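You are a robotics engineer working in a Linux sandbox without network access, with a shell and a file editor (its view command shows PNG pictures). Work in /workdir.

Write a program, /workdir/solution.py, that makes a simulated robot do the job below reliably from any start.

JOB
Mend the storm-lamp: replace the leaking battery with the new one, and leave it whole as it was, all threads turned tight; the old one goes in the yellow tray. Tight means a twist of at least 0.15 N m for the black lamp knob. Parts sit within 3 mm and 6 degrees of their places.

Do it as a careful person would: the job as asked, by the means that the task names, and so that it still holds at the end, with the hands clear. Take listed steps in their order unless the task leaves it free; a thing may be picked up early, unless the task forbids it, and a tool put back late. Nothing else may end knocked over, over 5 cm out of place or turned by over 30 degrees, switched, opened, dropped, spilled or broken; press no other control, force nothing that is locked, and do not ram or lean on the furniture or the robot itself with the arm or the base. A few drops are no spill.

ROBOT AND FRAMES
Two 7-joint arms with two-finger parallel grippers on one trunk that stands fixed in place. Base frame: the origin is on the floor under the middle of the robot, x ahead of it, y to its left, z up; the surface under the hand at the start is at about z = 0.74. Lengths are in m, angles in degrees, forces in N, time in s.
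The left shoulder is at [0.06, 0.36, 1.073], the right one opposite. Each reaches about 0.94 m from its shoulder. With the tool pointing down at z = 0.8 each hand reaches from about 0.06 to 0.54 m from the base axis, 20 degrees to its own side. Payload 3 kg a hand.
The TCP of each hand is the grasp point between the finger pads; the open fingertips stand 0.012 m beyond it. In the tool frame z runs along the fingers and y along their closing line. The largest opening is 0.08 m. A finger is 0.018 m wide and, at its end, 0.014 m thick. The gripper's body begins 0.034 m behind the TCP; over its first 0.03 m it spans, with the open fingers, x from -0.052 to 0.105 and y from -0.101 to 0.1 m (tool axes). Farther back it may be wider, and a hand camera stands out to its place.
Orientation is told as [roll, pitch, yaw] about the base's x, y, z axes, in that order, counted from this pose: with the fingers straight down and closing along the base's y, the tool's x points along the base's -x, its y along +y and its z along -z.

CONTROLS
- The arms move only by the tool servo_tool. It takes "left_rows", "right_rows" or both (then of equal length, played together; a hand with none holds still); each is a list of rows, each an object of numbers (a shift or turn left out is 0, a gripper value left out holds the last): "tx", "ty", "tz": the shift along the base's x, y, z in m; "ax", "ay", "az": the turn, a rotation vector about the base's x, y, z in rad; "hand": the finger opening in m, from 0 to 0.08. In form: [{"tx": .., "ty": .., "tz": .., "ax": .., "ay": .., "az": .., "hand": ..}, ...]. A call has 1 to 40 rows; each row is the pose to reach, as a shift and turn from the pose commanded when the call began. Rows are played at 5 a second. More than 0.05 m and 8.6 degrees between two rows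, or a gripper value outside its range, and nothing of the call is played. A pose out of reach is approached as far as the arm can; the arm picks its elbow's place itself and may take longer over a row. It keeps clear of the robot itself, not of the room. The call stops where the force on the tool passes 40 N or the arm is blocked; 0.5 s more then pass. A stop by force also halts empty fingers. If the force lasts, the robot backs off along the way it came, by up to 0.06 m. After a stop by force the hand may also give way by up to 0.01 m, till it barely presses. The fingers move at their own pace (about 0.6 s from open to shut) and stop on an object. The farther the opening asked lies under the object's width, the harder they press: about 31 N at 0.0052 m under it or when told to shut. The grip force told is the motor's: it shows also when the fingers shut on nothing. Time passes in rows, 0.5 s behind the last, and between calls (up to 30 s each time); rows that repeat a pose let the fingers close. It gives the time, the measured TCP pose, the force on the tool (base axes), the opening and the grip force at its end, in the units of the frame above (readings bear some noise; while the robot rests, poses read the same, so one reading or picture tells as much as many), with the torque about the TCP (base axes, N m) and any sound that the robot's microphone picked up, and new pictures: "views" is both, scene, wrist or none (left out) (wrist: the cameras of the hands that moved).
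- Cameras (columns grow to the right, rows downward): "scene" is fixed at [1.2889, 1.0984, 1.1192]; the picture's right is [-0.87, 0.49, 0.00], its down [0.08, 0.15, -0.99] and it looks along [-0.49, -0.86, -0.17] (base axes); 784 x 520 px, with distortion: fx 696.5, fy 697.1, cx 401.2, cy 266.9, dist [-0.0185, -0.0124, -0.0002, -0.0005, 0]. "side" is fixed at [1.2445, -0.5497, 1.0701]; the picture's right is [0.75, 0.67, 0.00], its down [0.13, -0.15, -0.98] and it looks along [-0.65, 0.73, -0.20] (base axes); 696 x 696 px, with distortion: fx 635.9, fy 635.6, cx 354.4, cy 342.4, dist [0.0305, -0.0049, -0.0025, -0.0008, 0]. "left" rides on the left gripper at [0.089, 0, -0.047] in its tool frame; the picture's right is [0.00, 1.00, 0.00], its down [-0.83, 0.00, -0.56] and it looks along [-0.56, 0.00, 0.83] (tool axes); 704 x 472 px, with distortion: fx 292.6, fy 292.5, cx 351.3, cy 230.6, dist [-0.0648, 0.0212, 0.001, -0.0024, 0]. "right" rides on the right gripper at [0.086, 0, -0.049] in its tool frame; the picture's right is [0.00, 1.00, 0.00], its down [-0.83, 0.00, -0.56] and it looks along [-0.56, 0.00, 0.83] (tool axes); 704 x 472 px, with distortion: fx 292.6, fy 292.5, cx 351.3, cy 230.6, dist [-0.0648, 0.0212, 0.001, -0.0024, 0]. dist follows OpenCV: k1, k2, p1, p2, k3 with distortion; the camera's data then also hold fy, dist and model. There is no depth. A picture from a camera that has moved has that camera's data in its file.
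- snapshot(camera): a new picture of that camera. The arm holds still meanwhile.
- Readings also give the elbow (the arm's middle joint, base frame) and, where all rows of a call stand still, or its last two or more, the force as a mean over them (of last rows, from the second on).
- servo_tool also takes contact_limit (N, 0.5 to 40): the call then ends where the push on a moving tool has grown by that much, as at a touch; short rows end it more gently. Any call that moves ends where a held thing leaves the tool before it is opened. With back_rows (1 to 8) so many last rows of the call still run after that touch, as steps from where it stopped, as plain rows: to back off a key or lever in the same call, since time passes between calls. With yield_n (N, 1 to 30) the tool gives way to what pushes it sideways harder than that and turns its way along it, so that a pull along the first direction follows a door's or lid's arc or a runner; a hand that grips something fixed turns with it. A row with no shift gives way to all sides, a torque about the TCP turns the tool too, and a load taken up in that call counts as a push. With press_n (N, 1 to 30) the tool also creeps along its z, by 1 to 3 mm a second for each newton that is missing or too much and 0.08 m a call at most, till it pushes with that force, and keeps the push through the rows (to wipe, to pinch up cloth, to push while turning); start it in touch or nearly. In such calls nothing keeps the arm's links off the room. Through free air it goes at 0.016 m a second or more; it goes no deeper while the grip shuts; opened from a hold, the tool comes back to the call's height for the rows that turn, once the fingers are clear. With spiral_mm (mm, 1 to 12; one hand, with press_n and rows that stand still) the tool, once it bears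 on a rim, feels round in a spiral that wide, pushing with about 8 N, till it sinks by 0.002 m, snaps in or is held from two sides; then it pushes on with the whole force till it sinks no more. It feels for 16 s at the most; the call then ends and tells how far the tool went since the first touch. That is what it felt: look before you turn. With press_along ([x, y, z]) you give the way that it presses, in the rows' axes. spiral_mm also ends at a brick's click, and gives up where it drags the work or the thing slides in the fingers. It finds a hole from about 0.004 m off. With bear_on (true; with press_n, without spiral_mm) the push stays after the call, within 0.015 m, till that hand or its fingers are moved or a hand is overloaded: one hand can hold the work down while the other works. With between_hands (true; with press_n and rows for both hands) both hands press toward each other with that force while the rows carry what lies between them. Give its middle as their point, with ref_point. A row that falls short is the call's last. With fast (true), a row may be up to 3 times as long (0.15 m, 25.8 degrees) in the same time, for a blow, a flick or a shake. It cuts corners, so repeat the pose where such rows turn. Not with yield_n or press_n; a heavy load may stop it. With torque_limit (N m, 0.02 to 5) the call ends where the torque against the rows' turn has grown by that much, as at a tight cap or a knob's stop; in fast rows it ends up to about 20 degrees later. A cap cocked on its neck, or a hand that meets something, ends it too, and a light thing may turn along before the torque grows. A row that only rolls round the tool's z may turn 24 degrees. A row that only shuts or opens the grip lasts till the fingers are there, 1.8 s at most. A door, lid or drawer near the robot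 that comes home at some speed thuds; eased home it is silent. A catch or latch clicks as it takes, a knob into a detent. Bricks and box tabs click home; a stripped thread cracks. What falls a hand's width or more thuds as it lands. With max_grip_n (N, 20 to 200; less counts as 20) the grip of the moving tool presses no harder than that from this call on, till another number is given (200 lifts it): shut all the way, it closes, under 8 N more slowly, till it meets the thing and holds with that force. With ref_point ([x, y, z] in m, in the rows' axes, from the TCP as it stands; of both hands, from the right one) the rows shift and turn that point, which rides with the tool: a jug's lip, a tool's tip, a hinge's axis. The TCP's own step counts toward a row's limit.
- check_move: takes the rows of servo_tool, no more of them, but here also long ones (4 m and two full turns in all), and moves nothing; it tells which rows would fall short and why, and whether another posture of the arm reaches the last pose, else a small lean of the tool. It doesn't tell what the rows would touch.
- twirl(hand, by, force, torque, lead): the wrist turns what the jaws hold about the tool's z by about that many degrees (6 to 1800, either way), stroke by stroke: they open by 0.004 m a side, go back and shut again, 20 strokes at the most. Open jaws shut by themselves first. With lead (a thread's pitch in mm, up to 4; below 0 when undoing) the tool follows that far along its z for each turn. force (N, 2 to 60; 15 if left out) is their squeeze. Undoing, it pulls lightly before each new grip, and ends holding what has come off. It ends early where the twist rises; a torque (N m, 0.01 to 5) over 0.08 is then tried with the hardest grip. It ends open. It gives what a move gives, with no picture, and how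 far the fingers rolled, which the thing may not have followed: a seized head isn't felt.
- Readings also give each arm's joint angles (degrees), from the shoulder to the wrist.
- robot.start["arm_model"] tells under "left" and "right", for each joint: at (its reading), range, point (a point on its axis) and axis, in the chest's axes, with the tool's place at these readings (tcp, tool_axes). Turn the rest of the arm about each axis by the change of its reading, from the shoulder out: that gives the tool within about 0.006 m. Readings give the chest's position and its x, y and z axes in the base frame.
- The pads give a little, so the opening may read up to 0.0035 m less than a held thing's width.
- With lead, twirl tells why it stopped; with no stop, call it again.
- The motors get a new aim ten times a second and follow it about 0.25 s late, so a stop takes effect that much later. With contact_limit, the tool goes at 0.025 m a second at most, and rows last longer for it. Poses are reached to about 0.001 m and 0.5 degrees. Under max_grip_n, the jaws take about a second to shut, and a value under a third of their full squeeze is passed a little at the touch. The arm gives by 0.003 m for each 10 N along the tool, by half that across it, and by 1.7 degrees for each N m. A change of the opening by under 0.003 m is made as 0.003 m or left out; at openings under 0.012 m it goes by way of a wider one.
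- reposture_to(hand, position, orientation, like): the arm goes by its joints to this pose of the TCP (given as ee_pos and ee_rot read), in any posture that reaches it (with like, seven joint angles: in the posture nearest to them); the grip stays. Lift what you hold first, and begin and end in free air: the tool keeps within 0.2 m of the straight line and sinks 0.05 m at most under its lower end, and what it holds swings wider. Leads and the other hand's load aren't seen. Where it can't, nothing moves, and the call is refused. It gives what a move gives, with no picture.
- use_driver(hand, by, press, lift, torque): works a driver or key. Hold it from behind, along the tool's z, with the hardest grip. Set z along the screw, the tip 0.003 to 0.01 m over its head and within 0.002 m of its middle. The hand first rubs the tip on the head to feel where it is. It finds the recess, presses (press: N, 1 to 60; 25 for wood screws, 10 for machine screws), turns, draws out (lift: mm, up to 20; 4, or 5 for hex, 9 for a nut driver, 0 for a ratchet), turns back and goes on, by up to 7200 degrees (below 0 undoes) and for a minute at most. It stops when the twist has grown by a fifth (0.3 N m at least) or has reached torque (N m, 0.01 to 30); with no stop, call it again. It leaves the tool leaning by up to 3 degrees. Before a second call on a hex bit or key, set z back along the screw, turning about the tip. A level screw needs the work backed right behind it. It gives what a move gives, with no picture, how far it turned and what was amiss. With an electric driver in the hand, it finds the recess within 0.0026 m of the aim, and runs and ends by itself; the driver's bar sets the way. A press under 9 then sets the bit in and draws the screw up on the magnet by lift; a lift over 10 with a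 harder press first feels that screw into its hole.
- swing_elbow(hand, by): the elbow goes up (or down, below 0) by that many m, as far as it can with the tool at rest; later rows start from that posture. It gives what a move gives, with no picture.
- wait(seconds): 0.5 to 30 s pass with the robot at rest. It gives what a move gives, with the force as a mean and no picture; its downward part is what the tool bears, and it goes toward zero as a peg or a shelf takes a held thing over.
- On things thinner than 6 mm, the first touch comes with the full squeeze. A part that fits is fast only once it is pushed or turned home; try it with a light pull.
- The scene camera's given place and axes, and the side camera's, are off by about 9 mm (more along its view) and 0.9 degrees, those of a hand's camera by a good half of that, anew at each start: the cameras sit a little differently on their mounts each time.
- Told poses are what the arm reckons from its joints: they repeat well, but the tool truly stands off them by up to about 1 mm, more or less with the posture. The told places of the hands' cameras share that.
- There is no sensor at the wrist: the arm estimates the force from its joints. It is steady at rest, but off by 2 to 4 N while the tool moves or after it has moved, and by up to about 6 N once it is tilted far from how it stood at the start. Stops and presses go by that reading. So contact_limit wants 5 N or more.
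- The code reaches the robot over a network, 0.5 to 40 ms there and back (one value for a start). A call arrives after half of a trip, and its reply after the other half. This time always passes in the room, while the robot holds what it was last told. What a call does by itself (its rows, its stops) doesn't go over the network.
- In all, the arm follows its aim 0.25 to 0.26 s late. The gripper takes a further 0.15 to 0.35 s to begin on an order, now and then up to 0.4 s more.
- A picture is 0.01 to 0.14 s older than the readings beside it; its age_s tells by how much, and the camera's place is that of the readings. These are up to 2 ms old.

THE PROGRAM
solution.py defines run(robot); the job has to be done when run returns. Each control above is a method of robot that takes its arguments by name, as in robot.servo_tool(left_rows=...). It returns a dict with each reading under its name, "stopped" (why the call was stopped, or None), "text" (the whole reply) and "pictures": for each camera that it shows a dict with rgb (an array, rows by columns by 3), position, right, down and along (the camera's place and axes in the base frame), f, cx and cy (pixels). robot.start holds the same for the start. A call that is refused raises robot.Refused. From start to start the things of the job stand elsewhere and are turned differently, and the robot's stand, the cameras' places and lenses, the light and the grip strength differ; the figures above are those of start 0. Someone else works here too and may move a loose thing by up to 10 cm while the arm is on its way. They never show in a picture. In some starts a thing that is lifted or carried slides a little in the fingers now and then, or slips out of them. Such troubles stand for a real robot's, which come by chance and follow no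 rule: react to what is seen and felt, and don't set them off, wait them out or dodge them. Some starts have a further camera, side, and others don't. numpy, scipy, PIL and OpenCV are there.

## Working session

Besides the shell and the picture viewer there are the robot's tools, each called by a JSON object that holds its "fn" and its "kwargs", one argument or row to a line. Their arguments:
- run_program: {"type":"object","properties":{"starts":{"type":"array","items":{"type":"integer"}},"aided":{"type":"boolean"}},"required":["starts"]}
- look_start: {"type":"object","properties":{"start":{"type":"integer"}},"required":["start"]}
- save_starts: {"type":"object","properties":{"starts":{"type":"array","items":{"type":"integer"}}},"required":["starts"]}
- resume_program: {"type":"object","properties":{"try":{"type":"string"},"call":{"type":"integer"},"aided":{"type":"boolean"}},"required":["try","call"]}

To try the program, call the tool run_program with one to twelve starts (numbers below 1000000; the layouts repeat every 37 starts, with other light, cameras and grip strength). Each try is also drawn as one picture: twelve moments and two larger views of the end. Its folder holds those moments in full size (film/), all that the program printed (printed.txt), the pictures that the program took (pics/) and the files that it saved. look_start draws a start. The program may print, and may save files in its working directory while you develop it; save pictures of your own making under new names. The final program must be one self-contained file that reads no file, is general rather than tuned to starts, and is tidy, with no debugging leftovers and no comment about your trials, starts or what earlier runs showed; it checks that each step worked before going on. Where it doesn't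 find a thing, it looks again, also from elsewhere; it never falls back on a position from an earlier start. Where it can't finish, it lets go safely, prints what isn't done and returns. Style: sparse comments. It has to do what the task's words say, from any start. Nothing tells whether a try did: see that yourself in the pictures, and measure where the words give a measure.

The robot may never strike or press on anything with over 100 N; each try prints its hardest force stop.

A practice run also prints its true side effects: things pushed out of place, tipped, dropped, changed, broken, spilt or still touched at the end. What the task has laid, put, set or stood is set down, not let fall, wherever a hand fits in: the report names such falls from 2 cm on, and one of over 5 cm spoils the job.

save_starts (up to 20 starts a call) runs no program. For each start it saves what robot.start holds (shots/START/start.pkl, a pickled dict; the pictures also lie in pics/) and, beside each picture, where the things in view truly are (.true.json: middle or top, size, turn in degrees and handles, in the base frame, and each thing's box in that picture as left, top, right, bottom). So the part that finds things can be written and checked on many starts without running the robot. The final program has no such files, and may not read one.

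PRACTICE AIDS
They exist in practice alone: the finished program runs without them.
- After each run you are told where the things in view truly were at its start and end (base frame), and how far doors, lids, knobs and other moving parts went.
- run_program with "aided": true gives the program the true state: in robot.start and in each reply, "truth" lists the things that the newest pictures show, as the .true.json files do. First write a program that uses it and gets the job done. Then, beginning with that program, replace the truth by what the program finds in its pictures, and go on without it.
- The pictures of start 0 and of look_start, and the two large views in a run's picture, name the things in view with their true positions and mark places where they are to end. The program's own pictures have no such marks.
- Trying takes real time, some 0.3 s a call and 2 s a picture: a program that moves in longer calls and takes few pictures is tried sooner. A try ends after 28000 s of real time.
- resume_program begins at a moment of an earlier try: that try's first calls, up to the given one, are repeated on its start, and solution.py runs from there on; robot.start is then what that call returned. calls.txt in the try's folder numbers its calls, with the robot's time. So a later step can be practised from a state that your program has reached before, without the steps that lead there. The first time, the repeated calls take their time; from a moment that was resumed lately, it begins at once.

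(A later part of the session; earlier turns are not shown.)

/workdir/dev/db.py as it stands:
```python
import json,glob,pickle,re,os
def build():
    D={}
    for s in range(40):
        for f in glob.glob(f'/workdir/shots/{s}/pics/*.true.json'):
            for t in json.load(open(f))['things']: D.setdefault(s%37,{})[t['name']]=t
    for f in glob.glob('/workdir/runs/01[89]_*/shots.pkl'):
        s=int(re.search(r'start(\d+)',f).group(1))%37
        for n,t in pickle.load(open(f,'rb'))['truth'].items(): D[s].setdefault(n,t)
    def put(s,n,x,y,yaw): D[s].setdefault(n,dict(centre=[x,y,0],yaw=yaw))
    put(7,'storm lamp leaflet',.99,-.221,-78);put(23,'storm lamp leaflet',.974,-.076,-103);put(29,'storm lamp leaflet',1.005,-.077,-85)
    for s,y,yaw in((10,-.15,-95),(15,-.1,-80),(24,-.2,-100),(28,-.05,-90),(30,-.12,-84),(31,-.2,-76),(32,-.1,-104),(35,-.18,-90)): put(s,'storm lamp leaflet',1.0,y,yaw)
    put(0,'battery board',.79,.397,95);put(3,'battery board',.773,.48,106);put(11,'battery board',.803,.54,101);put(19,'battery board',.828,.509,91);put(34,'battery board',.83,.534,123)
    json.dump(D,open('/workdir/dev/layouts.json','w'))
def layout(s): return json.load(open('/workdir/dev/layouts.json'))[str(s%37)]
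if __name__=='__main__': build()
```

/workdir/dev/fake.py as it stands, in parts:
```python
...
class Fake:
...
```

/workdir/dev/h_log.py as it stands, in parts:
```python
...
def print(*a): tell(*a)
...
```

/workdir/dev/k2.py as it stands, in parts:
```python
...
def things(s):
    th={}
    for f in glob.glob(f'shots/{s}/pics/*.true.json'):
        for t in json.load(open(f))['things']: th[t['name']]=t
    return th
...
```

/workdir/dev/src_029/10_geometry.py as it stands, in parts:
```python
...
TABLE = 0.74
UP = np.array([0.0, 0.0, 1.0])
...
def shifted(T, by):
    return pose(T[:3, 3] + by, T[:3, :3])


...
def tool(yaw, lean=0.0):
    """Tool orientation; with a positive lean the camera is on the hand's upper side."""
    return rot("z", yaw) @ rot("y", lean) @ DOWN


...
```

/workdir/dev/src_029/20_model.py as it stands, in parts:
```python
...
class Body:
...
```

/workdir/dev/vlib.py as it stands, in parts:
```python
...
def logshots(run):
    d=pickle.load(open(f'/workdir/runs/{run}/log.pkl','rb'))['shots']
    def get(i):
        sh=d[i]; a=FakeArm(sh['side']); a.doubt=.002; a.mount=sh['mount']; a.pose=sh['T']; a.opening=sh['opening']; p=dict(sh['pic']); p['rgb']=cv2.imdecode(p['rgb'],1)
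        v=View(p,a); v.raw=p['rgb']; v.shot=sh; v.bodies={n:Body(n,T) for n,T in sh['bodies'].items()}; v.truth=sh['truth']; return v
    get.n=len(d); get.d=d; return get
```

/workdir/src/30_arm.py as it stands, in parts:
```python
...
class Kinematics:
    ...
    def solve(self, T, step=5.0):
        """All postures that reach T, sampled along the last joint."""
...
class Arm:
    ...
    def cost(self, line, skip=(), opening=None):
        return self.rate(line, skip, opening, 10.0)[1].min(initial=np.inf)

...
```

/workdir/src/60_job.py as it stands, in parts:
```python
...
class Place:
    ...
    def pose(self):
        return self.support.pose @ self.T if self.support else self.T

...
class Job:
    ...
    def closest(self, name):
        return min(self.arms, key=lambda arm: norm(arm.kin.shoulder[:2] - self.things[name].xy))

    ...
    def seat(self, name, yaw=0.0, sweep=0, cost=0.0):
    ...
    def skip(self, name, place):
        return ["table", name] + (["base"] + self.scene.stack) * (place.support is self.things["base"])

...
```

```bash
cd /workdir && cat src/60_job.py
```

```text
# ---------------------------------------------------------------- the job

Grip = namedtuple("Grip", "pose width force cost")


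def round_grips(height, width, leans, force=200):
    return [Grip(pose(height * UP, tool(yaw, lean)), width, force, abs(lean - leans[0]) / 60)
            for lean in leans for yaw in range(0, 360, 15)]


TOP_GRIPS = [Grip(pose(0.025 * UP, tool(yaw, lean)), 0.026 if yaw % 180 else 0.04, 200, abs(lean) / 200)
             for lean in (0, 15, -15, 30, -30, 45) for yaw in range(0, 360, 90)]
POCKET_GRIP = Grip(pose((0.003, 0, 0.026), tool(180, -35)), 0.04, 200, 0)
GRIPS = {"knob": round_grips(0.017, 0.028, [0]), "hood": round_grips(0.0338, 0.03, [0, 12, -12]),
         "globe": round_grips(0.069, 0.058, [38], force=20), "housing": round_grips(0.093, 0.024, [38]),
         "base": round_grips(0.168, 0.006, [0])}
# From how far back the camera sees the lamp past a held part.
PEEK = {"knob": 0.0, "hood": 0.04, "globe": 0.05, "housing": 0.09}
PITCH, THREAD, MOST_TURNS, TIGHT = 0.001, 0.006, 14, 0.24
SWEEPS = (270, 180, 120)
NUDGES = ([pose()] * 3 + [pose(p) for p in 0.0015 * circle(4)] + [turned(pose(), yaw) for yaw in (3, -3)]
          + [pose(p) for p in 0.003 * circle(6)])


class Place:
    """Where a thing stands. The hand comes from back behind it, sinks by rise, and may then roll by sweep."""

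    def __init__(self, T, support=None, rise=0.06, back=0.0, sweep=0, cost=0.0):
        self.T, self.support, self.rise, self.back, self.sweep, self.cost = T, support, rise, back, sweep, cost

    @property
    def pose(self):
        return self.support.pose @ self.T if self.support else self.T

    def line(self, grip):
        at = self.pose @ grip
        above = raised(at, self.rise)
        rolled = [turned(at, self.sweep * k / 3) for k in (1, 2, 3) if self.sweep]
        return [shifted(above, -self.back * unit(at[:3, 0] * [1, 1, 0])), above, at] + rolled


class Job:
    def __init__(self, robot):
        self.robot, self.scene = robot, Scene()
        self.things = self.scene.bodies
        self.arms = [Arm(robot, side, self.scene) for side in ("left", "right")]
        self.near = None
        self.reserved = np.zeros((0, 4))

    def closest(self, name):
        return min(self.arms, key=lambda arm: norm(arm.kin.shoulder[:2] - self.things[name].xy))

    def use(self, arm):
        for other in self.arms:
            if other is not arm:
                other.rest()
        return arm

    # ---- planning

    def seat(self, name, yaw=0.0, sweep=0, cost=0.0):
        base = self.things["base"]
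        if name == "base":
            return Place(pose(), base, 0.04, sweep=sweep, cost=cost)
        if "battery" in name:
            return Place(turned(pose(), yaw) @ self.scene.seats.get(name, POCKET), base, 0.1, -0.045, cost=cost)
        T = turned(self.scene.seats[name], yaw)
        return Place(T, base, max(ROD_TOP + 0.012 - T[2, 3], 0.019), PEEK[name], sweep, cost)

    def place_of(self, name, sweep=0):
        if name in ["base"] + self.scene.stack:
            return self.seat(name, sweep=sweep, cost=(270 - abs(sweep)) / 400 if sweep else 0)
        return Place(pose(), self.things[name])

    def skip(self, name, place):
        return ["table", name] + (["base"] + self.scene.stack) * (place.support is self.things["base"])

    def effort(self, arm, name, place, grip):
        return place.cost + arm.cost(place.line(grip.pose), self.skip(name, place), min(grip.width + FINGER_ROOM, 0.08))

    def plan(self, arm, name, grips, places=(), sweeps=(0,)):
        """The best grip, the way to take the thing with it, and the best of the places to put it."""
        picks = []
        for here in (self.place_of(name, sweep) for sweep in sweeps):
            if not picks or min(p[0] for p in picks) > here.cost + 0.3:
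                picks += [(grip.cost + self.effort(arm, name, here, grip), grip, here) for grip in grips]
        picks.sort(key=lambda pick: pick[0])
        best, choice = (np.inf, None) if places or not np.isfinite(picks[0][0]) else (0, (*picks[0][1:], None))
        for rank, (spent, grip, here) in enumerate(picks):
            for tried, place in enumerate(sorted(places, key=lambda place: place.cost)):
                if spent + place.cost + 0.15 + 0.002 * tried + 0.02 * rank >= best:
                    break
                total = spent + self.effort(arm, name, place, grip)
                if total < best:
                    best, choice = total, (grip, here, place)
        if choice is None:
            raise Trouble(f"the {arm.side} arm can't move the {name} where it has to go")
        return choice

    def table_places(self, name, arms, reserved=()):
        body = self.things[name]
        spots, cost = self.scene.free_spots(body, reserved)
        reach = np.max([norm(spots[:, :2] - arm.kin.shoulder[:2]) for arm in arms], 0)
        cost += 0.8 * norm(spots[:, :2] - self.things["base"].xy) + 3 * np.maximum(reach - 0.7, 0)
        cost += 3 * np.maximum(0.5 - spots[:, 0], 0)
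        return [Place(pose(spots[i], rot("z", yaw)), cost=cost[i])
                for i in np.argsort(cost)[:150] for yaw in range(0, 360, 45)]

    def choose_bench(self):
        """A place where a battery changes between the grip for the pocket and a grip from above, by either arm."""
        arms = [self.near, self.closest("tray"), self.closest("new battery")]
        best, bench = np.inf, None
        for tried, place in enumerate(self.table_places("new battery", arms)):
            if place.cost + 0.4 + 0.001 * tried >= best:
                break
            total = self.effort(self.near, "new battery", place, POCKET_GRIP)
            for arm in dict.fromkeys(arms):
                least = np.inf
                for grip in TOP_GRIPS:
                    if total + grip.cost < best and grip.cost + 0.2 < least:
                        least = min(least, grip.cost + self.effort(arm, "new battery", place, grip) - place.cost)
                total += least
            if total < best:
                best, bench = total, place
        if bench is None:
            raise Trouble("there is no room on the table to hand the batteries over")
        return bench

    def pocket_turn(self):
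        """By how much the base had best be turned for the hand to get at the pocket."""
        costs = {yaw: self.effort(self.near, "old battery", self.seat("old battery", yaw), POCKET_GRIP)
                 for yaw in range(-180, 180, 10)}
        return min(costs, key=lambda yaw: 0.4 * (yaw != 0) * ("old battery" in self.things) + abs(yaw) / 2000
                   + np.mean([min(costs[wrap(yaw + slip)], 2) for slip in (-10, 0, 0, 10)]) + costs[yaw] / 2)

    def reserve_room(self):
        """Note where the hands will be for the batteries, so that no part is parked there."""
        parts = {name: self.things.pop(name) for name in self.scene.stack}
        try:
            pocket, bench = self.seat("old battery", self.pocket_turn()), self.choose_bench()
        finally:
            self.things.update(parts)
        hand = self.near.hand_spheres(0.062)
        self.reserved = np.vstack(
            [np.column_stack([apply(T, hand[:, :3]), hand[:, 3] + 0.025]) for place in (pocket, bench)
             for T in place.line(POCKET_GRIP.pose)]
            + [(*T[:2, 3], TABLE + 0.09, 0.125) for T in (bench.pose, self.things["tray"].pose, self.things["new battery"].pose)])

    # ---- taking and putting

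    def seize(self, arm, name, grips, places=list, sweeps=(0,)):
        """Shut the fingers on a thing; tell the grip, the way back from it and the place chosen for it."""
        body = self.things[name]
        for attempt in range(6):
            grip, here, there = self.plan(arm, name, grips, places(), sweeps)
            opening = min(grip.width + FINGER_ROOM, 0.08)
            arm.set_fingers(opening)
            arm.travel(here.line(grip.pose), self.skip(name, here), opening)
            before, view = body.pose, arm.look()
            moved = self.scene.track(arm, body, view)
            if name == "new battery":
                self.scene.read_print(body, view)
            if moved > 0.015 or abs(wrap(heading(body.pose) - heading(before))) > 10:
                continue
            _, above, at = here.line(grip.pose)[:3]
            arm.glide(above)
            if arm.feel_way(at) and (self.scene.confirm(body, arm.look()) or attempt and moved < 0.002):
                arm.feel_way(here.pose @ grip.pose)
                if arm.grasp(grip.width, grip.force):
                    return grip, here, there
                arm.set_fingers(opening)
            self.withdraw(arm, here)
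        raise Trouble(f"the {name} could not be gripped")

    def withdraw(self, arm, place):
        back, above, _ = Place(arm.pose, None, place.rise, place.back).line(pose())
        if not arm.feel_way(above, limit=12) and apart(arm.pose, above) > 0.006:
            raise Trouble(f"the {arm.side} hand is caught on its way up")
        if place.back < 0:
            arm.glide(back)

    def comes_free(self, arm, name, grip):
        """Lift a gripped part a little off the lamp; put it down again if the lamp comes along."""
        start = arm.pose
        arm.hold(self.things[name], grip.pose)
        self.scene.stack.remove(name)
        if arm.feel_way(raised(start, 0.008), 0.002, limit=15) and self.scene.lamp_rise(arm.look(), 0.007) < 0.003:
            return True
        arm.feel_way(start, 0.002)
        arm.held = None
        self.scene.stack.append(name)
        return False

    def lower(self, arm, place):
        """Bring the held thing down on its place, feeling for it and trying again beside a miss."""
        body = arm.held
        for nudge in NUDGES:
            arm.travel(place.line(inverse(arm.in_hand)), self.skip(body.name, place))
            view = arm.look()
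            self.scene.check_hold(arm, view)
            if place.support and self.scene.track(arm, place.support, view) > 0.015:
                continue
            _, above, at = place.line(nudge @ inverse(arm.in_hand))[:3]
            arm.glide(above)
            if arm.feel_way(raised(at, 0.012)):
                arm.feel_way(raised(at, -0.001), 0.002)
            if arm.pose[2, 3] - at[2, 3] < (0.008 if arm.touching and place.support is not self.things["base"] else 0.003):
                return
            self.withdraw(arm, Place(None, None, above[2, 3] - arm.pose[2, 3], place.back))
        raise Trouble(f"the {body.name} does not go into its place")

    def put(self, arm, place):
        body = arm.held
        self.lower(arm, place)
        arm.release()
        body.pose = place.pose
        if place.support is self.things["base"]:
            self.scene.stack.append(body.name)
        self.withdraw(arm, place)
        self.scene.track(arm, body, arm.look())

    def transfer(self, arm, name, grips, places):
        grip, here, there = self.seize(self.use(arm), name, grips, places)
        if name == "old battery" and name in self.scene.stack and not self.comes_free(arm, name, grip):
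            raise Trouble("the old battery sticks in its pocket")
        if name in self.scene.stack:
            self.scene.stack.remove(name)
        arm.hold(self.things[name], grip.pose)
        self.withdraw(arm, here)
        self.put(arm, there)

    def parking(self, name):
        return lambda: self.table_places(name, [self.near], self.reserved)

    # ---- steps

    def take_stock(self):
        scene, views = self.scene, [View(self.robot.start["pictures"][arm.side], arm) for arm in self.arms]
        for arm in self.arms:
            arm.glide(raised(arm.pose, max(1.15 - arm.pose[2, 3], 0.002)), 0.045)
        arms = sorted(self.arms, key=lambda arm: abs(arm.pose[1, 3]))
        arms[1].rest()
        scene.survey(arms, views, ["base", "leaflet"], ["base", "leaflet"])
        scene.floor = TABLE + 0.15
        near = self.near = self.closest("base")
        grip, here, _ = self.plan(near, "knob", GRIPS["knob"], sweeps=SWEEPS)
        for part in (1, 0.5, 0):
            near.travel([near.eased(raised(turned(here.pose @ grip.pose, part * here.sweep), 0.05))])
            views.append(near.look())
        for arm in sorted(self.arms, key=lambda arm: arm is not near):
            for reach in (30, 6) if arm is near else (12,):
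                fit(scene.lamp, [v for v in views if v.arm is arm], [], SLIDING[:2] + FIXED[2:] if arm is near else FIXED,
                    reach, calibrate=True)
            arm.doubt = 0.002
        scene.locate(self.things["leaflet"], views)
        near.rest()
        scene.survey(arms, views, ["tray", "board", "new battery"], ["tray", "new battery"])
        map_table(scene, views)
        self.reserve_room()

    def wind_back(self, arm, grip, sweep, axis):
        """Let go of the knob, roll back and grip it anew; tell how far it stands over its seat.

        The hand keeps to its axis while the knob is near it, so that the lamp doesn't wander.
        """
        arm.set_fingers(grip.width + FINGER_ROOM)
        arm.roll(-sweep)
        lift = self.scene.knob_lift(arm.look())
        target = apply(self.things["knob"].pose, grip.pose[:3, 3])
        off = axis - target[:2]
        target[:2] += unit(off) * min(norm(off), 0.003)
        arm.glide(pose(target, tool(heading(arm.pose))))
        if not arm.grasp(grip.width):
            raise Trouble("the knob is not between the fingers")
        return lift

    def unscrew(self):
        """The hand presses down as it turns, or the lamp would turn along or rock."""
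        arm, lifts = self.use(self.near), [0.0]
        grip, here, _ = self.seize(arm, "knob", GRIPS["knob"], sweeps=SWEEPS)
        axis = self.things["knob"].xy
        for stroke in range(MOST_TURNS * 360 // here.sweep):
            if lifts[-1] < PITCH / 2:
                arm.roll(here.sweep, 8, press_n=min(20 + 5 * stroke, 30))
            else:
                arm.roll(here.sweep, 15, press_n=10)
            lifts.append(self.wind_back(arm, grip, here.sweep, axis))
            turns = (stroke + 1) * here.sweep / 360
            if (turns > 6.3 and min(lifts[-2:]) > THREAD - PITCH / 2 or turns > 9) and self.comes_free(arm, "knob", grip):
                return self.withdraw(arm, Place(None, rise=0.012))
        raise Trouble("the knob does not come off")

    def park_held(self, arm):
        name, grip = arm.held.name, Grip(inverse(arm.in_hand), arm.held_width, 0, 0)
        best, choice = np.inf, None
        for tried, place in enumerate(self.parking(name)()):
            if place.cost + 0.15 + 0.002 * tried >= best:
                break
            total = self.effort(arm, name, place, grip)
            if total < best:
                best, choice = total, place
        if choice is None:
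            raise Trouble(f"there is no room for the {name}")
        self.put(arm, choice)

    def turn_base(self, by):
        arm, base = self.use(self.near), self.things["base"]
        goal = heading(base.pose) + by
        for _ in range(5):
            by = wrap(goal - heading(base.pose))
            if abs(by) < 4:
                return
            grip, here, _ = self.seize(arm, "base", GRIPS["base"], sweeps=(by, by / 2))
            arm.hold(base, grip.pose)
            arm.feel_way(raised(arm.pose, 0.004), 0.002, limit=15)
            arm.roll(here.sweep, 8)
            arm.feel_way(raised(arm.pose, -0.0045), 0.002, limit=12)
            arm.release()
            base.pose = upright(*base.xy, heading(base.pose))
            self.scene.restack()
            self.withdraw(arm, here)
            self.scene.track(arm, base, arm.look())
        raise Trouble("the base could not be turned")

    def open_pocket(self):
        arm, base = self.use(self.near), self.things["base"]
        for sides in range(3):
            options = [pose(base.pose[:3, 3] + 0.23 * UP, tool(yaw + 20 * sides, 20)) for yaw in range(0, 360, 60)]
            arm.travel([min(options, key=lambda T: arm.cost([T]))])
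            view = arm.look()
            if self.scene.track(arm, base, view) < np.inf and self.scene.find_pocket(view):
                return self.turn_base(self.pocket_turn())
        raise Trouble("the old battery is not to be seen")

    def discard(self):
        name, tray = "old battery", self.things["tray"]
        self.transfer(self.near, name, [POCKET_GRIP], lambda: [self.choose_bench()])
        self.transfer(self.closest("tray"), name, TOP_GRIPS,
                      lambda: [Place(pose(TRAY_FLOOR * UP, rot("z", yaw)), tray) for yaw in range(0, 360, 15)])

    def insert(self):
        name, bench = "new battery", self.choose_bench()
        for _ in range(4):
            self.transfer(self.closest(name), name, TOP_GRIPS,
                          lambda: [Place(turned(bench.pose, yaw), cost=abs(yaw) / 100) for yaw in range(-180, 180, 15)])
            if self.effort(self.near, name, self.place_of(name), POCKET_GRIP) < 0.8:
                break
        self.transfer(self.near, name, [POCKET_GRIP], lambda: [self.seat(name)])
        self.turn_base(-heading(self.things["base"].pose))

    def mount(self, name):
        self.transfer(self.near, name, GRIPS[name],
                      lambda: [self.seat(name, yaw, cost=1.0 * bool(yaw)) for yaw in range(0, 360, 30)])

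    def screw_on(self):
        arm, knob = self.use(self.near), self.things["knob"]
        self.scene.seats["knob"] = raised(SEATS["knob"], THREAD)
        grip, here, there = self.seize(arm, "knob", GRIPS["knob"], lambda: [
            self.seat("knob", yaw, -sweep, (270 - sweep) / 400) for sweep in SWEEPS for yaw in range(0, 360, 15)])
        arm.hold(knob, grip.pose)
        self.withdraw(arm, here)
        self.lower(arm, there)
        arm.held = None
        self.scene.stack.append("knob")
        self.scene.restack()
        axis, lift, idle = knob.xy, THREAD, []
        for _ in range(MOST_TURNS * 360 // -there.sweep):
            start = heading(arm.pose)
            if lift > (1.1 - there.sweep / 360) * PITCH:
                arm.roll(there.sweep, 15, press_n=10, torque_limit=2 * TIGHT)
                idle.append(arm.torque[2])
            elif self.twist_home(arm, there.sweep, np.median(idle)):
                arm.release()
                return self.withdraw(arm, Place(None, rise=0.025))
            lift = self.wind_back(arm, grip, 30 - (start - heading(arm.pose) + 30) % 360, axis)
        raise Trouble("the knob does not get tight")

    def twist_home(self, arm, sweep, idle):
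        """Turn the knob on in short steps; tell whether three readings running show it tight."""
        twists = [0.0]
        while sweep < -6:
            step = -3 if twists[-1] > 0.8 * TIGHT else -12
            arm.roll(step, 4, press_n=20)
            sweep -= step
            twists.append(arm.torque[2] - idle)
            if min(twists[-3:]) > 0.7 * TIGHT and np.mean(twists[-3:]) > TIGHT:
                return True
        return False

    def steps(self):
        yield "finding the things", self.take_stock
        yield "unscrewing the knob", self.unscrew
        yield "parking the knob", lambda: self.park_held(self.near)
        for name in ("hood", "globe", "housing"):
            yield f"taking the {name} off", lambda: self.transfer(self.near, name, GRIPS[name], self.parking(name))
        yield "getting at the pocket", self.open_pocket
        yield "putting the old battery in the tray", self.discard
        yield "putting the new battery in", self.insert
        for name in ("housing", "globe", "hood"):
            yield f"putting the {name} back", lambda: self.mount(name)
        yield "tightening the knob", self.screw_on


def run(robot):
    job = Job(robot)
    for title, step in job.steps():
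        step()
    for arm in job.arms:
        arm.rest()
```

```bash
cd /workdir && cat dev/h_log.py dev/res.py dev/fake.py dev/vlib.py dev/ed.py dev/lg.sh dev/x_drop.py build.sh; ls; ls runs 2>/dev/null | tail -5
```

```text
# ======== dev harness
import pickle, sys, time, traceback
np.set_printoptions(precision=1, suppress=True, linewidth=200)
NAMES={'storm lamp base':'base','red lamp housing':'housing','frosted lamp globe':'globe','red lamp hood':'hood','black lamp knob':'knob','leaking battery':'old battery','new battery':'new battery','yellow tray':'tray','storm lamp leaflet':'leaflet','battery board':'board'}
LOG=dict(shots=[],truth={},t=0,n=0)
OUT=open('log.txt','w'); _print=print
def say(*a): _print(f"[{LOG['n']} {LOG['t']:.0f}s]",*a,file=OUT,flush=True)
def tell(*a): say(*a); _print(f"[{LOG['n']} {LOG['t']:.0f}s]",*a)
def print(*a): tell(*a)
def callers(k=3):
    f=sys._getframe(2); out=[]
    while f and len(out)<k:
        if not f.f_code.co_name.startswith(('<','w_','call')): out.append(f.f_code.co_name)
        f=f.f_back
    return '<'.join(out)
class Spy:
    def __init__(s,r): s.r=r; s.Refused=r.Refused; s.start=r.start
    def __getattr__(s,name):
        def call(**k):
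            try: r=getattr(s.r,name)(**k)
            except s.r.Refused as e: say('REFUSED',name,callers(4),e); raise
            LOG['n']+=1
            LOG['t']=r.get('t',LOG['t'])
            if name=='snapshot': LOG['truth']={NAMES[t['name']]:t for t in r.get('truth') or [] if t['name'] in NAMES}; LOG['pic']=r['pictures'][k['camera']]
            else:
                ex=[x for x in r['text'].split('\n') if x.strip() and not x.startswith(('t:','left_','right_','chest')) and 'joints allow' not in x and not x.startswith('stops so far')]
                side=k.get('hand') or ('left' if 'left_rows' in k else 'right')
                ex=[x[-110:] for x in ex if not x.startswith('stopped in row')]
                if r['stopped'] or ex or ('press_n' in k and r['stopped']): say(callers(4).replace('servo<',''),(r['stopped'] or '').replace('stopped in ','').replace('the force on the tool changed by as much as was asked','CONTACT').replace('the torque grew by the amount asked','TORQUE').split(';')[0][:80],ex,r[side+'_ee_pos'],r[side+'_ee_rot'],'F',r[side+'_force'],'Tz',r[side+'_wrist_torque'][2],'o',r[side+'_opening'],r[side+'_joint angles'] if ex else '')
                if any('lean' in x for x in ex): tell('LEANT',ex[0])
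            return r
        return call
def off(b):
    t=LOG['truth'].get(b.name)
    if b.name=='base' and t and 'pocket' in SEATS_NOW(): return f"base {(apply(b.pose,t['size'][2]/2*UP)-t['centre'])*1000} pocket yaw {wrap(heading(b.pose@SEATS_NOW()['pocket'])-t['yaw']):.0f}"
    if not t: return f'{b.name} ?'
    return f"{b.name} {(apply(b.pose,t['size'][2]/2*UP)-t['centre'])*1000} yaw {wrap(heading(b.pose)-t['yaw']):.0f} tilt {tilt(b.pose):.1f}/{t['tilt']}"
SEATS_NOW=lambda:LOG['job'].scene.seats
def wrap_method(cls,name):
    def deco(f):
        old=getattr(cls,name); setattr(cls,name,lambda *a,**k:f(old,*a,**k))
    return deco
@wrap_method(Job,'take_stock')
def w_stock(old,j): LOG['job']=j; old(j)
@wrap_method(Arm,'look')
def w_look(old,a):
    v=old(a); p=dict(LOG['pic']); p['rgb']=cv2.imencode('.png',np.asarray(p['rgb']))[1]
    LOG['shots'].append(dict(pic=p,n=LOG['n'],tag=callers(3),side=a.side,T=a.pose,opening=a.opening,mount=a.mount,held=a.held and a.held.name,bodies={n:b.pose for n,b in a.world.bodies.items()},stack=list(a.world.stack),truth=LOG['truth']))
    return v
FITS=[]; _fit=fit
def fit(*a,**k):
    q=_fit(*a,**k); FITS.append((round(float(q[0])),round(float(q[1]),2))); return q
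@wrap_method(Scene,'locate')
def w_locate(old,s,b,views,*a):
    FITS.clear(); T=b.pose; t0=time.process_time(); r=old(s,b,views,*a)
    if 'knob_lift' not in callers(1) or not r: say('#%d'%(len(LOG['shots'])-1),callers(2),'' if r else 'NOT FOUND',f'moved {apart(T,b.pose)*1000:.1f}',off(b),max(FITS,default=0))
    return r
@wrap_method(Scene,'confirm')
def w_confirm(old,s,b,v):
    FITS.clear(); T=b.pose; r=old(s,b,v); say('#%d'%(len(LOG['shots'])-1),'confirm',r,f'moved {apart(T,b.pose)*1000:.1f}',off(b),FITS); return r
@wrap_method(Scene,'check_hold')
def w_hold(old,s,a,v):
    FITS.clear(); H=a.in_hand; old(s,a,v); D=inverse(H)@a.in_hand
    say('#%d'%(len(LOG['shots'])-1),'hold',D[:3,3]*1000,np.degrees(rotvec(D[:3,:3])),off(a.held),FITS)
@wrap_method(Scene,'lamp_rise')
def w_rise(old,s,v,l):
    FITS.clear(); r=old(s,v,l); say('lamp_rise %.1f'%(r*1000),FITS); return r
@wrap_method(Scene,'knob_lift')
def w_lift(old,s,v):
    r=old(s,v); k,b=LOG['truth'].get('knob'),LOG['truth'].get('base'); say('lift %.2f'%(r*1000),k and (k['centre'][2],k['yaw']),b and (b['yaw'],b['tilt'])); return r
@wrap_method(Job,'twist_home')
def w_twist(old,j,a,sw,idle):
    log=[]; r0=a.roll
    def roll(*x,**k): r=r0(*x,**k); log.append('%.2f'%(a.torque[2]-idle)); return r
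    a.roll=roll; r=old(j,a,sw,idle); del a.roll; say('twist',r,'idle %.2f'%idle,' '.join(log),'z',a.pose[2,3])
    if r: tell('tight',log[-5:])
    return r
@wrap_method(Scene,'find_pocket')
def w_pocket(old,s,v):
    FITS.clear(); r=old(s,v); say('pocket',r,FITS,r and off(s.bodies['old battery'])); return r
@wrap_method(Arm,'grasp')
def w_grasp(old,a,w,*r):
    ok=old(a,w,*r)
    if not ok or 'wind_back' not in callers(1): say('grasp',ok,a.opening,w)
    return ok
@wrap_method(Job,'lower')
def w_lower(old,j,a,p):
    old(j,a,p); say('lowered',a.held.name,(a.held.pose[:3,3]-p.pose[:3,3])*1000,'F',a.force,'at',p.pose[:2,3].round(3).tolist())
STATES={}
def freeze(j):
    rs=[j.robot]+[a.robot for a in j.arms]; j.robot=None
    for a in j.arms: a.robot=None
    try: return pickle.dumps(dict(scene={k:v for k,v in vars(j.scene).items() if k!='bodies'},bodies={n:b.pose for n,b in j.things.items()},near=j.near and j.near.side,arms=[dict(mount=a.mount,doubt=a.doubt,held=a.held and a.held.name,in_hand=getattr(a,'in_hand',None),held_width=getattr(a,'held_width',None)) for a in j.arms],job={k:v for k,v in vars(j).items() if k not in('robot','scene','things','arms','near') and not isinstance(v,Place)}))
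    finally:
        j.robot=rs[0]
        for a in j.arms: a.robot=rs[0]
def thaw(j,blob):
    d=pickle.loads(blob); vars(j.scene).update(d['scene']); j.things.update({n:Body(n,T) for n,T in d['bodies'].items()}); vars(j).update(d['job'])
    for a,s in zip(j.arms,d['arms']):
        vars(a).update(s); a.held=a.held and j.things[a.held]
        if a.side==d['near']: j.near=a
RESUME=None
@wrap_method(Job,'steps')
def w_steps(old,j):
    LOG['job']=j; steps=list(old(j)); first=0
    if RESUME:
        import base64,zlib; first=RESUME[0]; thaw(j,zlib.decompress(base64.b64decode(RESUME[1])))
    def logged(i,title,step):
        def go():
            if i not in STATES: STATES[i]=(LOG['n'],title,freeze(j))
            say('==',title); LOG['title']=title; return step()
        return go
    return [(t,logged(i,t,s)) for i,(t,s) in enumerate(steps) if i>=first]
_run=run
def run(robot):
    t0=time.process_time()
    try: _run(Spy(robot))
    except Exception as e: traceback.print_exc(file=OUT); tell('FAIL',LOG.get('title'),repr(e)); ERR=e
    else: ERR=None
    if isinstance(ERR,Dropped): a=ERR.arm; a.robot.wait(seconds=2); a.look(); tell('hand',a.pose[:3,3].round(3).tolist(),LOG['truth'].get(ERR.body.name))
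    tell('end cpu',round(time.process_time()-t0)); pickle.dump(dict(shots=LOG['shots'],states=STATES),open('log.pkl','wb'))
"""res.py run step [extra.py]: build solution.py that goes on from that step; prints the call to resume at"""
import sys,pickle,base64,zlib,subprocess
st=pickle.load(open(f'/workdir/runs/{sys.argv[1]}/log.pkl','rb'))['states']; i=int(sys.argv[2]); n,title,blob=st[i]
subprocess.run(['./build.sh','dev/h_log.py'],cwd='/workdir')
with open('/workdir/solution.py','a') as f:
    f.write(f'\nRESUME=({i},{base64.b64encode(zlib.compress(blob))!r})\n')
    for x in sys.argv[3:]: f.write(open('/workdir/dev/'+x).read())
print('call',n,title)
"""Planning-only dry run: kinematic robot, vision replaced by truth."""
from vlib import *
import traceback
START=pickle.load(open('/workdir/shots/0/start.pkl','rb'))
class Refused(Exception): pass
class Fake:
    Refused=Refused
    def __init__(s,n):
        s.start=pickle.load(open(f'/workdir/shots/{n%37}/start.pkl','rb')); s.st=dict(s.start); s.st['stopped']=None; s.calls=0; s.job=None; s.mingap=1; s.tight=0; s.warn=[]
    def arm(s,side): return [a for a in s.job.arms if a.side==side][0]
    def set(s,side,T,q):
        s.st[side+'_ee_pos']=T[:3,3].tolist(); s.st[side+'_ee_rot']=Rotation.from_matrix(T[:3,:3]@DOWN).as_euler('xyz',degrees=True).tolist(); s.st[side+'_joint angles']=q.tolist()
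    def reposture_to(s,hand,position,orientation,like):
        s.calls+=1; s.set(hand,pose(position,Rotation.from_euler('xyz',orientation,degrees=True).as_matrix()@DOWN),np.array(like)); s.st['stopped']=None; return dict(s.st)
    def servo_tool(s,**k):
        s.calls+=1; side='left' if 'left_rows' in k else 'right'; a=s.arm(side); T0=a.pose; q=a.q[None]; s.st['stopped']=None
        for r in k[side+'_rows']:
            T=pose(T0[:3,3]+[r.get(x,0) for x in('tx','ty','tz')],rotmat([r.get(x,0) for x in('ax','ay','az')])@T0[:3,:3]); q,ok=a.kin.follow(q,T)
            if not ok[0] or a.kin.slack(q[0])<0: s.warn.append(('reach',round(float(a.kin.slack(q[0]))),sys._getframe(3).f_code.co_name)); break
            s.set(side,T,q[0])
            if 'hand' in r: s.st[side+'_opening']=r['hand'] or s.width
        s.st[side+'_wrist_torque']=[0,0,.3*(k.get('press_n')==20)]
        return dict(s.st)
class V0:
    def __init__(s,*a): s.arm=a[-1]
def dry(n,verbose=False):
    G=vars(sys.modules["vlib"]); th=layout(n); R=Fake(n); job=Job(R); R.job=job; sc=job.scene
    G['View']=V0; Arm.look=lambda a:V0(a); G['fit']=lambda *a,**k:(100,1)
    def grasp(a,w,f=200): R.width=w; a.set_fingers(0); return True
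    Arm.grasp=grasp
    inv={v:k for k,v in NAMES.items()}
    def discover(s,name,views):
        t=th.get(inv[name]) or (dict(centre=th['scrap']['top'],yaw=th['scrap']['yaw']) if name=='tray' else None)
        if t is None: return False
        s.bodies[name]=Body(name,upright(*t['centre'][:2],t['yaw']*(name!='base'),t['centre'][2]-.017 if name=='new battery' else TABLE))
        if name=='base':
            for k in s.stack: s.bodies[k]=Body(k,pose())
            s.restack()
        return True
    Scene.discover=discover; Scene.locate=lambda *a,**k:True; Scene.check_hold=lambda *a:None; Scene.lamp_rise=lambda *a:0; Scene.confirm=lambda *a:True; Scene.read_print=lambda *a:None
    lifts=iter([.002,.004]+[.006]*50)
    def kl(s,v):
        l=next(lifts) if 'pocket' not in s.stack else max(s.seats['knob'][2,3]-SEATS['knob'][2,3]-.003,0); s.seats['knob']=raised(SEATS['knob'],l); s.restack(); return l
    Scene.knob_lift=kl
    def fp(s,view):
        seat=turned(pose(),th['storm lamp base']['yaw'])@POCKET; s.seats.update(dict.fromkeys(('pocket','old battery','new battery'),seat)); s.bodies.update({n:Body(n,pose()) for n in('pocket','old battery')}); s.stack+=['pocket','old battery']; s.restack(); return True
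    Scene.find_pocket=fp
    def mt(w,views):
        g=level_grid(w.LOW,w.HIGH,w.CELL,TABLE); A=th['storm lamp base']['centre'][1]>-0.03
        bare=(g[...,0]>.4)&(g[...,1]>(-.40 if A else -.58))&(g[...,1]<(.68 if A else .5)); bare&=np.min([b.distance(g+.003*UP) for b in w.bodies.values()],0)>.012
        t=th.get('small orange t-shirt',dict(centre=[2,2])); d=norm(g[...,:2]-t['centre'][:2]); bare&=d>.115
        w.room=(ndimage.distance_transform_edt(bare)-.5)*w.CELL; w.heaps=(ndimage.distance_transform_edt(~np.stack([(d/.1)**2+(z/.135)**2<1 for z in np.arange(30)*.01],-1))-1)*.01 if d.min()<.1 else None; w.floor=TABLE
    G['map_table']=mt
    log=[]; plan0=Job.plan
    def plan(s,arm,name,grips,places=(),sweeps=(0,)):
        g,h,t=plan0(s,arm,name,grips,places,sweeps); c=lambda p:round(float(s.effort(arm,name,p,g)-p.cost),2)
        log.append(f"{name[:3]}{'*' if arm is not s.near else ''}{round(h.sweep) or ''}:{c(h)}"+(f">{c(t)}{'+' if t.cost>.95 else ''}" if t else '')); return g,h,t
    job.plan=plan.__get__(job); t0=time.time(); res='ok'; times=[]
    try:
        for title,step in job.steps():
            t1=time.time(); step(); times.append(round(time.time()-t1))
        for a in job.arms: a.rest()
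    except Trouble as e:
        res=f'FAIL {title}: {e}'
        if verbose: traceback.print_exc()
    print(n,res,R.calls,'calls',round(time.time()-t0),'s',times,R.warn,'\n     ',' '.join(log),flush=True); return job
if __name__=='__main__':
    for n in sys.argv[1:]: dry(int(n),len(sys.argv)==2)
import sys,pickle,glob,re,time,os; sys.path[:0]=['/workdir','/workdir/dev']
src=''.join(open(f).read() for f in sorted(glob.glob('/workdir/src/*.py'))); exec(compile(src,'src','exec'))
from db import layout
np.set_printoptions(precision=2,suppress=True,linewidth=200)
class FakeArm:
    def __init__(s,side): s.side=side; s.mount=np.eye(4); s.doubt=0.006
def load(run):
    d=pickle.load(open(f'/workdir/runs/{run}/shots.pkl','rb')); arms={s:FakeArm(s) for s in ('left','right')}; V=[]
    for sh in d['shots']:
        if sh['side'] not in arms: continue
        a=arms[sh['side']]; a.pose=sh['T']; a.opening=sh['opening']; v=View(sh['pic'],a); v.tag=sh['tag']; v.raw=sh['pic']['rgb']; v.shot=sh; V.append(v)
    return V,arms,layout(int(re.search(r'start(\d+)',run).group(1)))
def lamp(T,names=('housing','globe','hood','knob')): return [Body('base',T)]+[Body(n,T@SEATS[n]) for n in names]
def overlay(v,bodies,scene=(),scale=2,crop=None,gamma=0.7,fingers=False):
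    im=(255*(v.raw[...,::-1]/255.)**gamma).astype(np.uint8); im=cv2.resize(im,None,fx=scale,fy=scale,interpolation=cv2.INTER_CUBIC); allp=[]
    if fingers:
        u,w=np.meshgrid(np.arange(0,704,4.),np.arange(0,472,4.)); n=cv2.undistortPoints(np.stack([u,w],-1).reshape(-1,1,2),np.array([[v.focal[0],0,v.centre[0]],[0,v.focal[1],v.centre[1]],[0,0,1]]),np.array(v.lens))[:,0]
        P=apply(v.camera,np.column_stack([n,np.ones(len(n))])*0.3); h=~v.clear(P,[])
        for a,b in zip(u.ravel()[h],w.ravel()[h]): cv2.circle(im,(int(a*scale),int(b*scale)),1,(255,200,0),-1)
    for b in bodies:
        f=v.edges(b,[o for o in list(bodies)+list(scene) if o is not b],2)
        if not f: continue
        uv=v.project(f[0])[0]; m=(f[4]*np.exp(-0.5*(f[3]/0.8)**2)).sum(1); allp.append(uv)
        for p,k in zip(uv,m): cv2.circle(im,tuple(int(x) for x in ((p+0.5)*scale-0.5)*16),int(16*max(1,scale/2.5)),(0,255,0) if k>0.3 else (255,0,255),-1,cv2.LINE_AA,4)
    if crop:
        if allp:
            p=np.vstack(allp); c=(p.min(0)+p.max(0))/2*scale; h=max(np.ptp(p,axis=0).max()*scale/2*1.2,40)
        else: c=np.array([352,236])*scale; h=236*scale
        M=np.array([[crop/2/h,0,crop/2-c[0]*crop/2/h],[0,crop/2/h,crop/2-c[1]*crop/2/h]]); im=cv2.warpAffine(im,M,(crop,crop))
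    return im
def sheet(ims,cols,out='/workdir/dev/m.png'):
    ims=list(ims)
    while len(ims)%cols: ims.append(np.zeros_like(ims[0]))
    cv2.imwrite(out,np.vstack([np.hstack(ims[i:i+cols]) for i in range(0,len(ims),cols)]))
RUNS=sorted(os.path.basename(os.path.dirname(f)) for f in glob.glob('/workdir/runs/01[89]_*/shots.pkl'))
NAMES={'storm lamp base':'base','red lamp housing':'housing','frosted lamp globe':'globe','red lamp hood':'hood','black lamp knob':'knob','leaking battery':'old battery','new battery':'new battery','yellow tray':'tray','storm lamp leaflet':'leaflet','battery board':'board'}
def old7(names,arm=None):
    arm=arm or FakeArm('right'); V=[]
    for n in names:
        d=pickle.load(open(f'/workdir/dev/all/{n}.pkl','rb')); st=d['state']
        arm.pose=pose(st['right_ee_pos'],Rotation.from_euler('xyz',st['right_ee_rot'],degrees=True).as_matrix()@DOWN); arm.opening=st['right_opening']
        v=View(d['pic'],arm); v.raw=d['pic']['rgb']; v.tag=n; v.truth={NAMES[t['name']]:t for t in d['truth'] if t['name'] in NAMES}; V.append(v)
    return V,arm
def true_body(n,t): return Body(n,upright(t['centre'][0],t['centre'][1],t['yaw'],t['foot_top_z'][0]))
def logshots(run):
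    d=pickle.load(open(f'/workdir/runs/{run}/log.pkl','rb'))['shots']
    def get(i):
        sh=d[i]; a=FakeArm(sh['side']); a.doubt=.002; a.mount=sh['mount']; a.pose=sh['T']; a.opening=sh['opening']; p=dict(sh['pic']); p['rgb']=cv2.imdecode(p['rgb'],1)
        v=View(p,a); v.raw=p['rgb']; v.shot=sh; v.bodies={n:Body(n,T) for n,T in sh['bodies'].items()}; v.truth=sh['truth']; return v
    get.n=len(d); get.d=d; return get
G,M,A,V,S,J,H=['/workdir/'+f for f in ('src/10_geometry.py','src/20_model.py','src/30_arm.py','src/40_vision.py','src/50_scene.py','src/60_job.py','dev/h_log.py')]
def sub(f,a,b):
    s=open(f).read(); assert s.count(a)==1,(f,a,s.count(a)); open(f,'w').write(s.replace(a,b))
def cut(f,a,b,new):
    s=open(f).read(); i=s.index(a); j=s.index(b,i) if b else len(s); open(f,'w').write(s[:i]+new+s[j:])
#!/bin/sh
# lg.sh run from-pattern to-pattern
sed -n "/$2/,/$3/p" /workdir/runs/$1/log.txt | grep -v 'knob_lift<wind_back' | sed 's/servo_tool servo<//; s/ None \[\]//; s/\[(\([0-9]*, [0-9.]*\)).*\] (/(/; s/  */ /g' | cut -c1-${4:-150}

_steps=Job.steps
def drop_test(j):
    arm=j.near; rng=np.random.default_rng(1)
    for name in ('hood','housing','globe','knob'):
        b=j.things[name]; res=[]
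        for k in range(7):
            try: grip,here,_=j.seize(arm,name,GRIPS[name])
            except Trouble as e: res.append(str(e)); break
            h=(.19,.12,.19,.26,.06,.19,.12)[k]; x0=b.xy
            arm.glide(raised(arm.pose,h)); v=unit(np.array([.68,.45*arm.outward])-x0)*.008
            arm.servo([{'tx':float(v[0]*i),'ty':float(v[1]*i),'hand':min(arm.opening+.003,.08)} for i in range(1,5)]); arm.robot.wait(seconds=3); arm.look()
            t=LOG['truth'].get(name)
            if not t:
                arm.robot.snapshot(camera='scene'); t=LOG['truth'].get(name)
            if not t: res.append((h,'gone')); break
            res.append((h,t['tilt'],int(1000*norm(np.array(t['centre'][:2])-x0)),t['foot_top_z'][0]))
            b.pose=upright(*t['centre'][:2])
            if t['tilt']>10: break
        tell(name,res)
def steps(j):
    s=_steps(j); return s[:6]+[('drop',lambda:drop_test(j))]
Job.steps=steps
#!/bin/sh
cd /workdir; cat src/*.py "$@" > solution.py
__pycache__
build.sh
dev
pics
runs
shots
solution.py
src
start0
034_start62
035_start44
035_start52
035_start55
035_start65
```

```bash
cd /workdir && cat > dev/r62.py <<'E'
from vlib import *
import fake
g=logshots('034_start62'); sh=g.d[-1]
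R=fake.Fake(62); job=Job(R); sc=job.scene; sc.floor=TABLE
job.things.update({n:Body(n,T) for n,T in sh['bodies'].items()}); sc.stack=list(sh['stack']); print(sc.stack, job.things['base'].xy, g.d[5]['bodies']['base'][:2,3], job.things['knob'].xy)
arm=job.near=job.closest('base'); print(arm.side)
b=job.things['base']
for z in (.188,.194,.2,.213,.22):
    print(z,[ (y,len(arm.kin.solve(pose(b.pose[:3,3]+z*UP,tool(y))))) for y in range(0,360,30)])
for dx in (0,-.005,-.01):
  T=shifted(b.pose,np.array([dx,0,0]))
  for z in (.188,.194,.213):
    print(dx,z,[round(float(arm.cost([pose(T[:3,3]+z*UP,tool(y))],job.skip('knob',job.seat('knob')),.05)),2) for y in range(0,360,30)])
q=arm.kin.solve(pose(b.pose[:3,3]+.188*UP,tool(0))); print(q)
E
python dev/r62.py; dev/lg.sh 034_start62 'unscrewing' 'parking' | head -20
```

```text
[39 70s] == unscrewing the knob
[44 88s] #9 track<seize moved 0.8 knob [1.2 0.7 0.5] yaw -134 tilt 0.0/0 (240, 0.84)
[47 91s] #10 confirm True moved 0.4 knob [0.8 0.6 0.5] yaw -134 tilt 0.0/0 [(232, 0.73)]
[49 94s] grasp True 0.0269 0.028
[55 108s] lift 1.49 (0.924, 44.0) (135.0, 0)
[63 122s] lift 1.91 (0.925, -47.0) (136.0, 0)
[71 134s] lift 2.52 (0.926, -138.0) (136.0, 0)
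[79 148s] lift 3.43 (0.926, 132.0) (136.0, 0)
[87 161s] lift 4.41 (0.927, 41.0) (137.0, 0)
[95 174s] lift 4.88 (0.928, -48.0) (137.0, 0)
[103 187s] lift 5.25 (0.929, -138.0) (137.0, 0)
[111 201s] lift 6.78 (0.929, 131.0) (137.0, 0)
[119 214s] lift 8.03 (0.929, 42.0) (137.0, 0)
[123 218s] lamp_rise 0.5 [(194, 0.82), (193, 0.82)]
[124 219s] == parking the knobTraceback (most recent call last):
  File "/workdir/dev/r62.py", line 5, in <module>
    job.things.update({n:Body(n,T) for n,T in sh['bodies'].items()}); sc.stack=list(sh['stack']); print(sc.stack, job.things['base'].xy, g.d[5]['bodies']['base'][:2,3], job.things['knob'].xy)
                                                                                                                                         ~~~~~~~~~~~~~~~~^^^^^^^^
KeyError: 'base'
```

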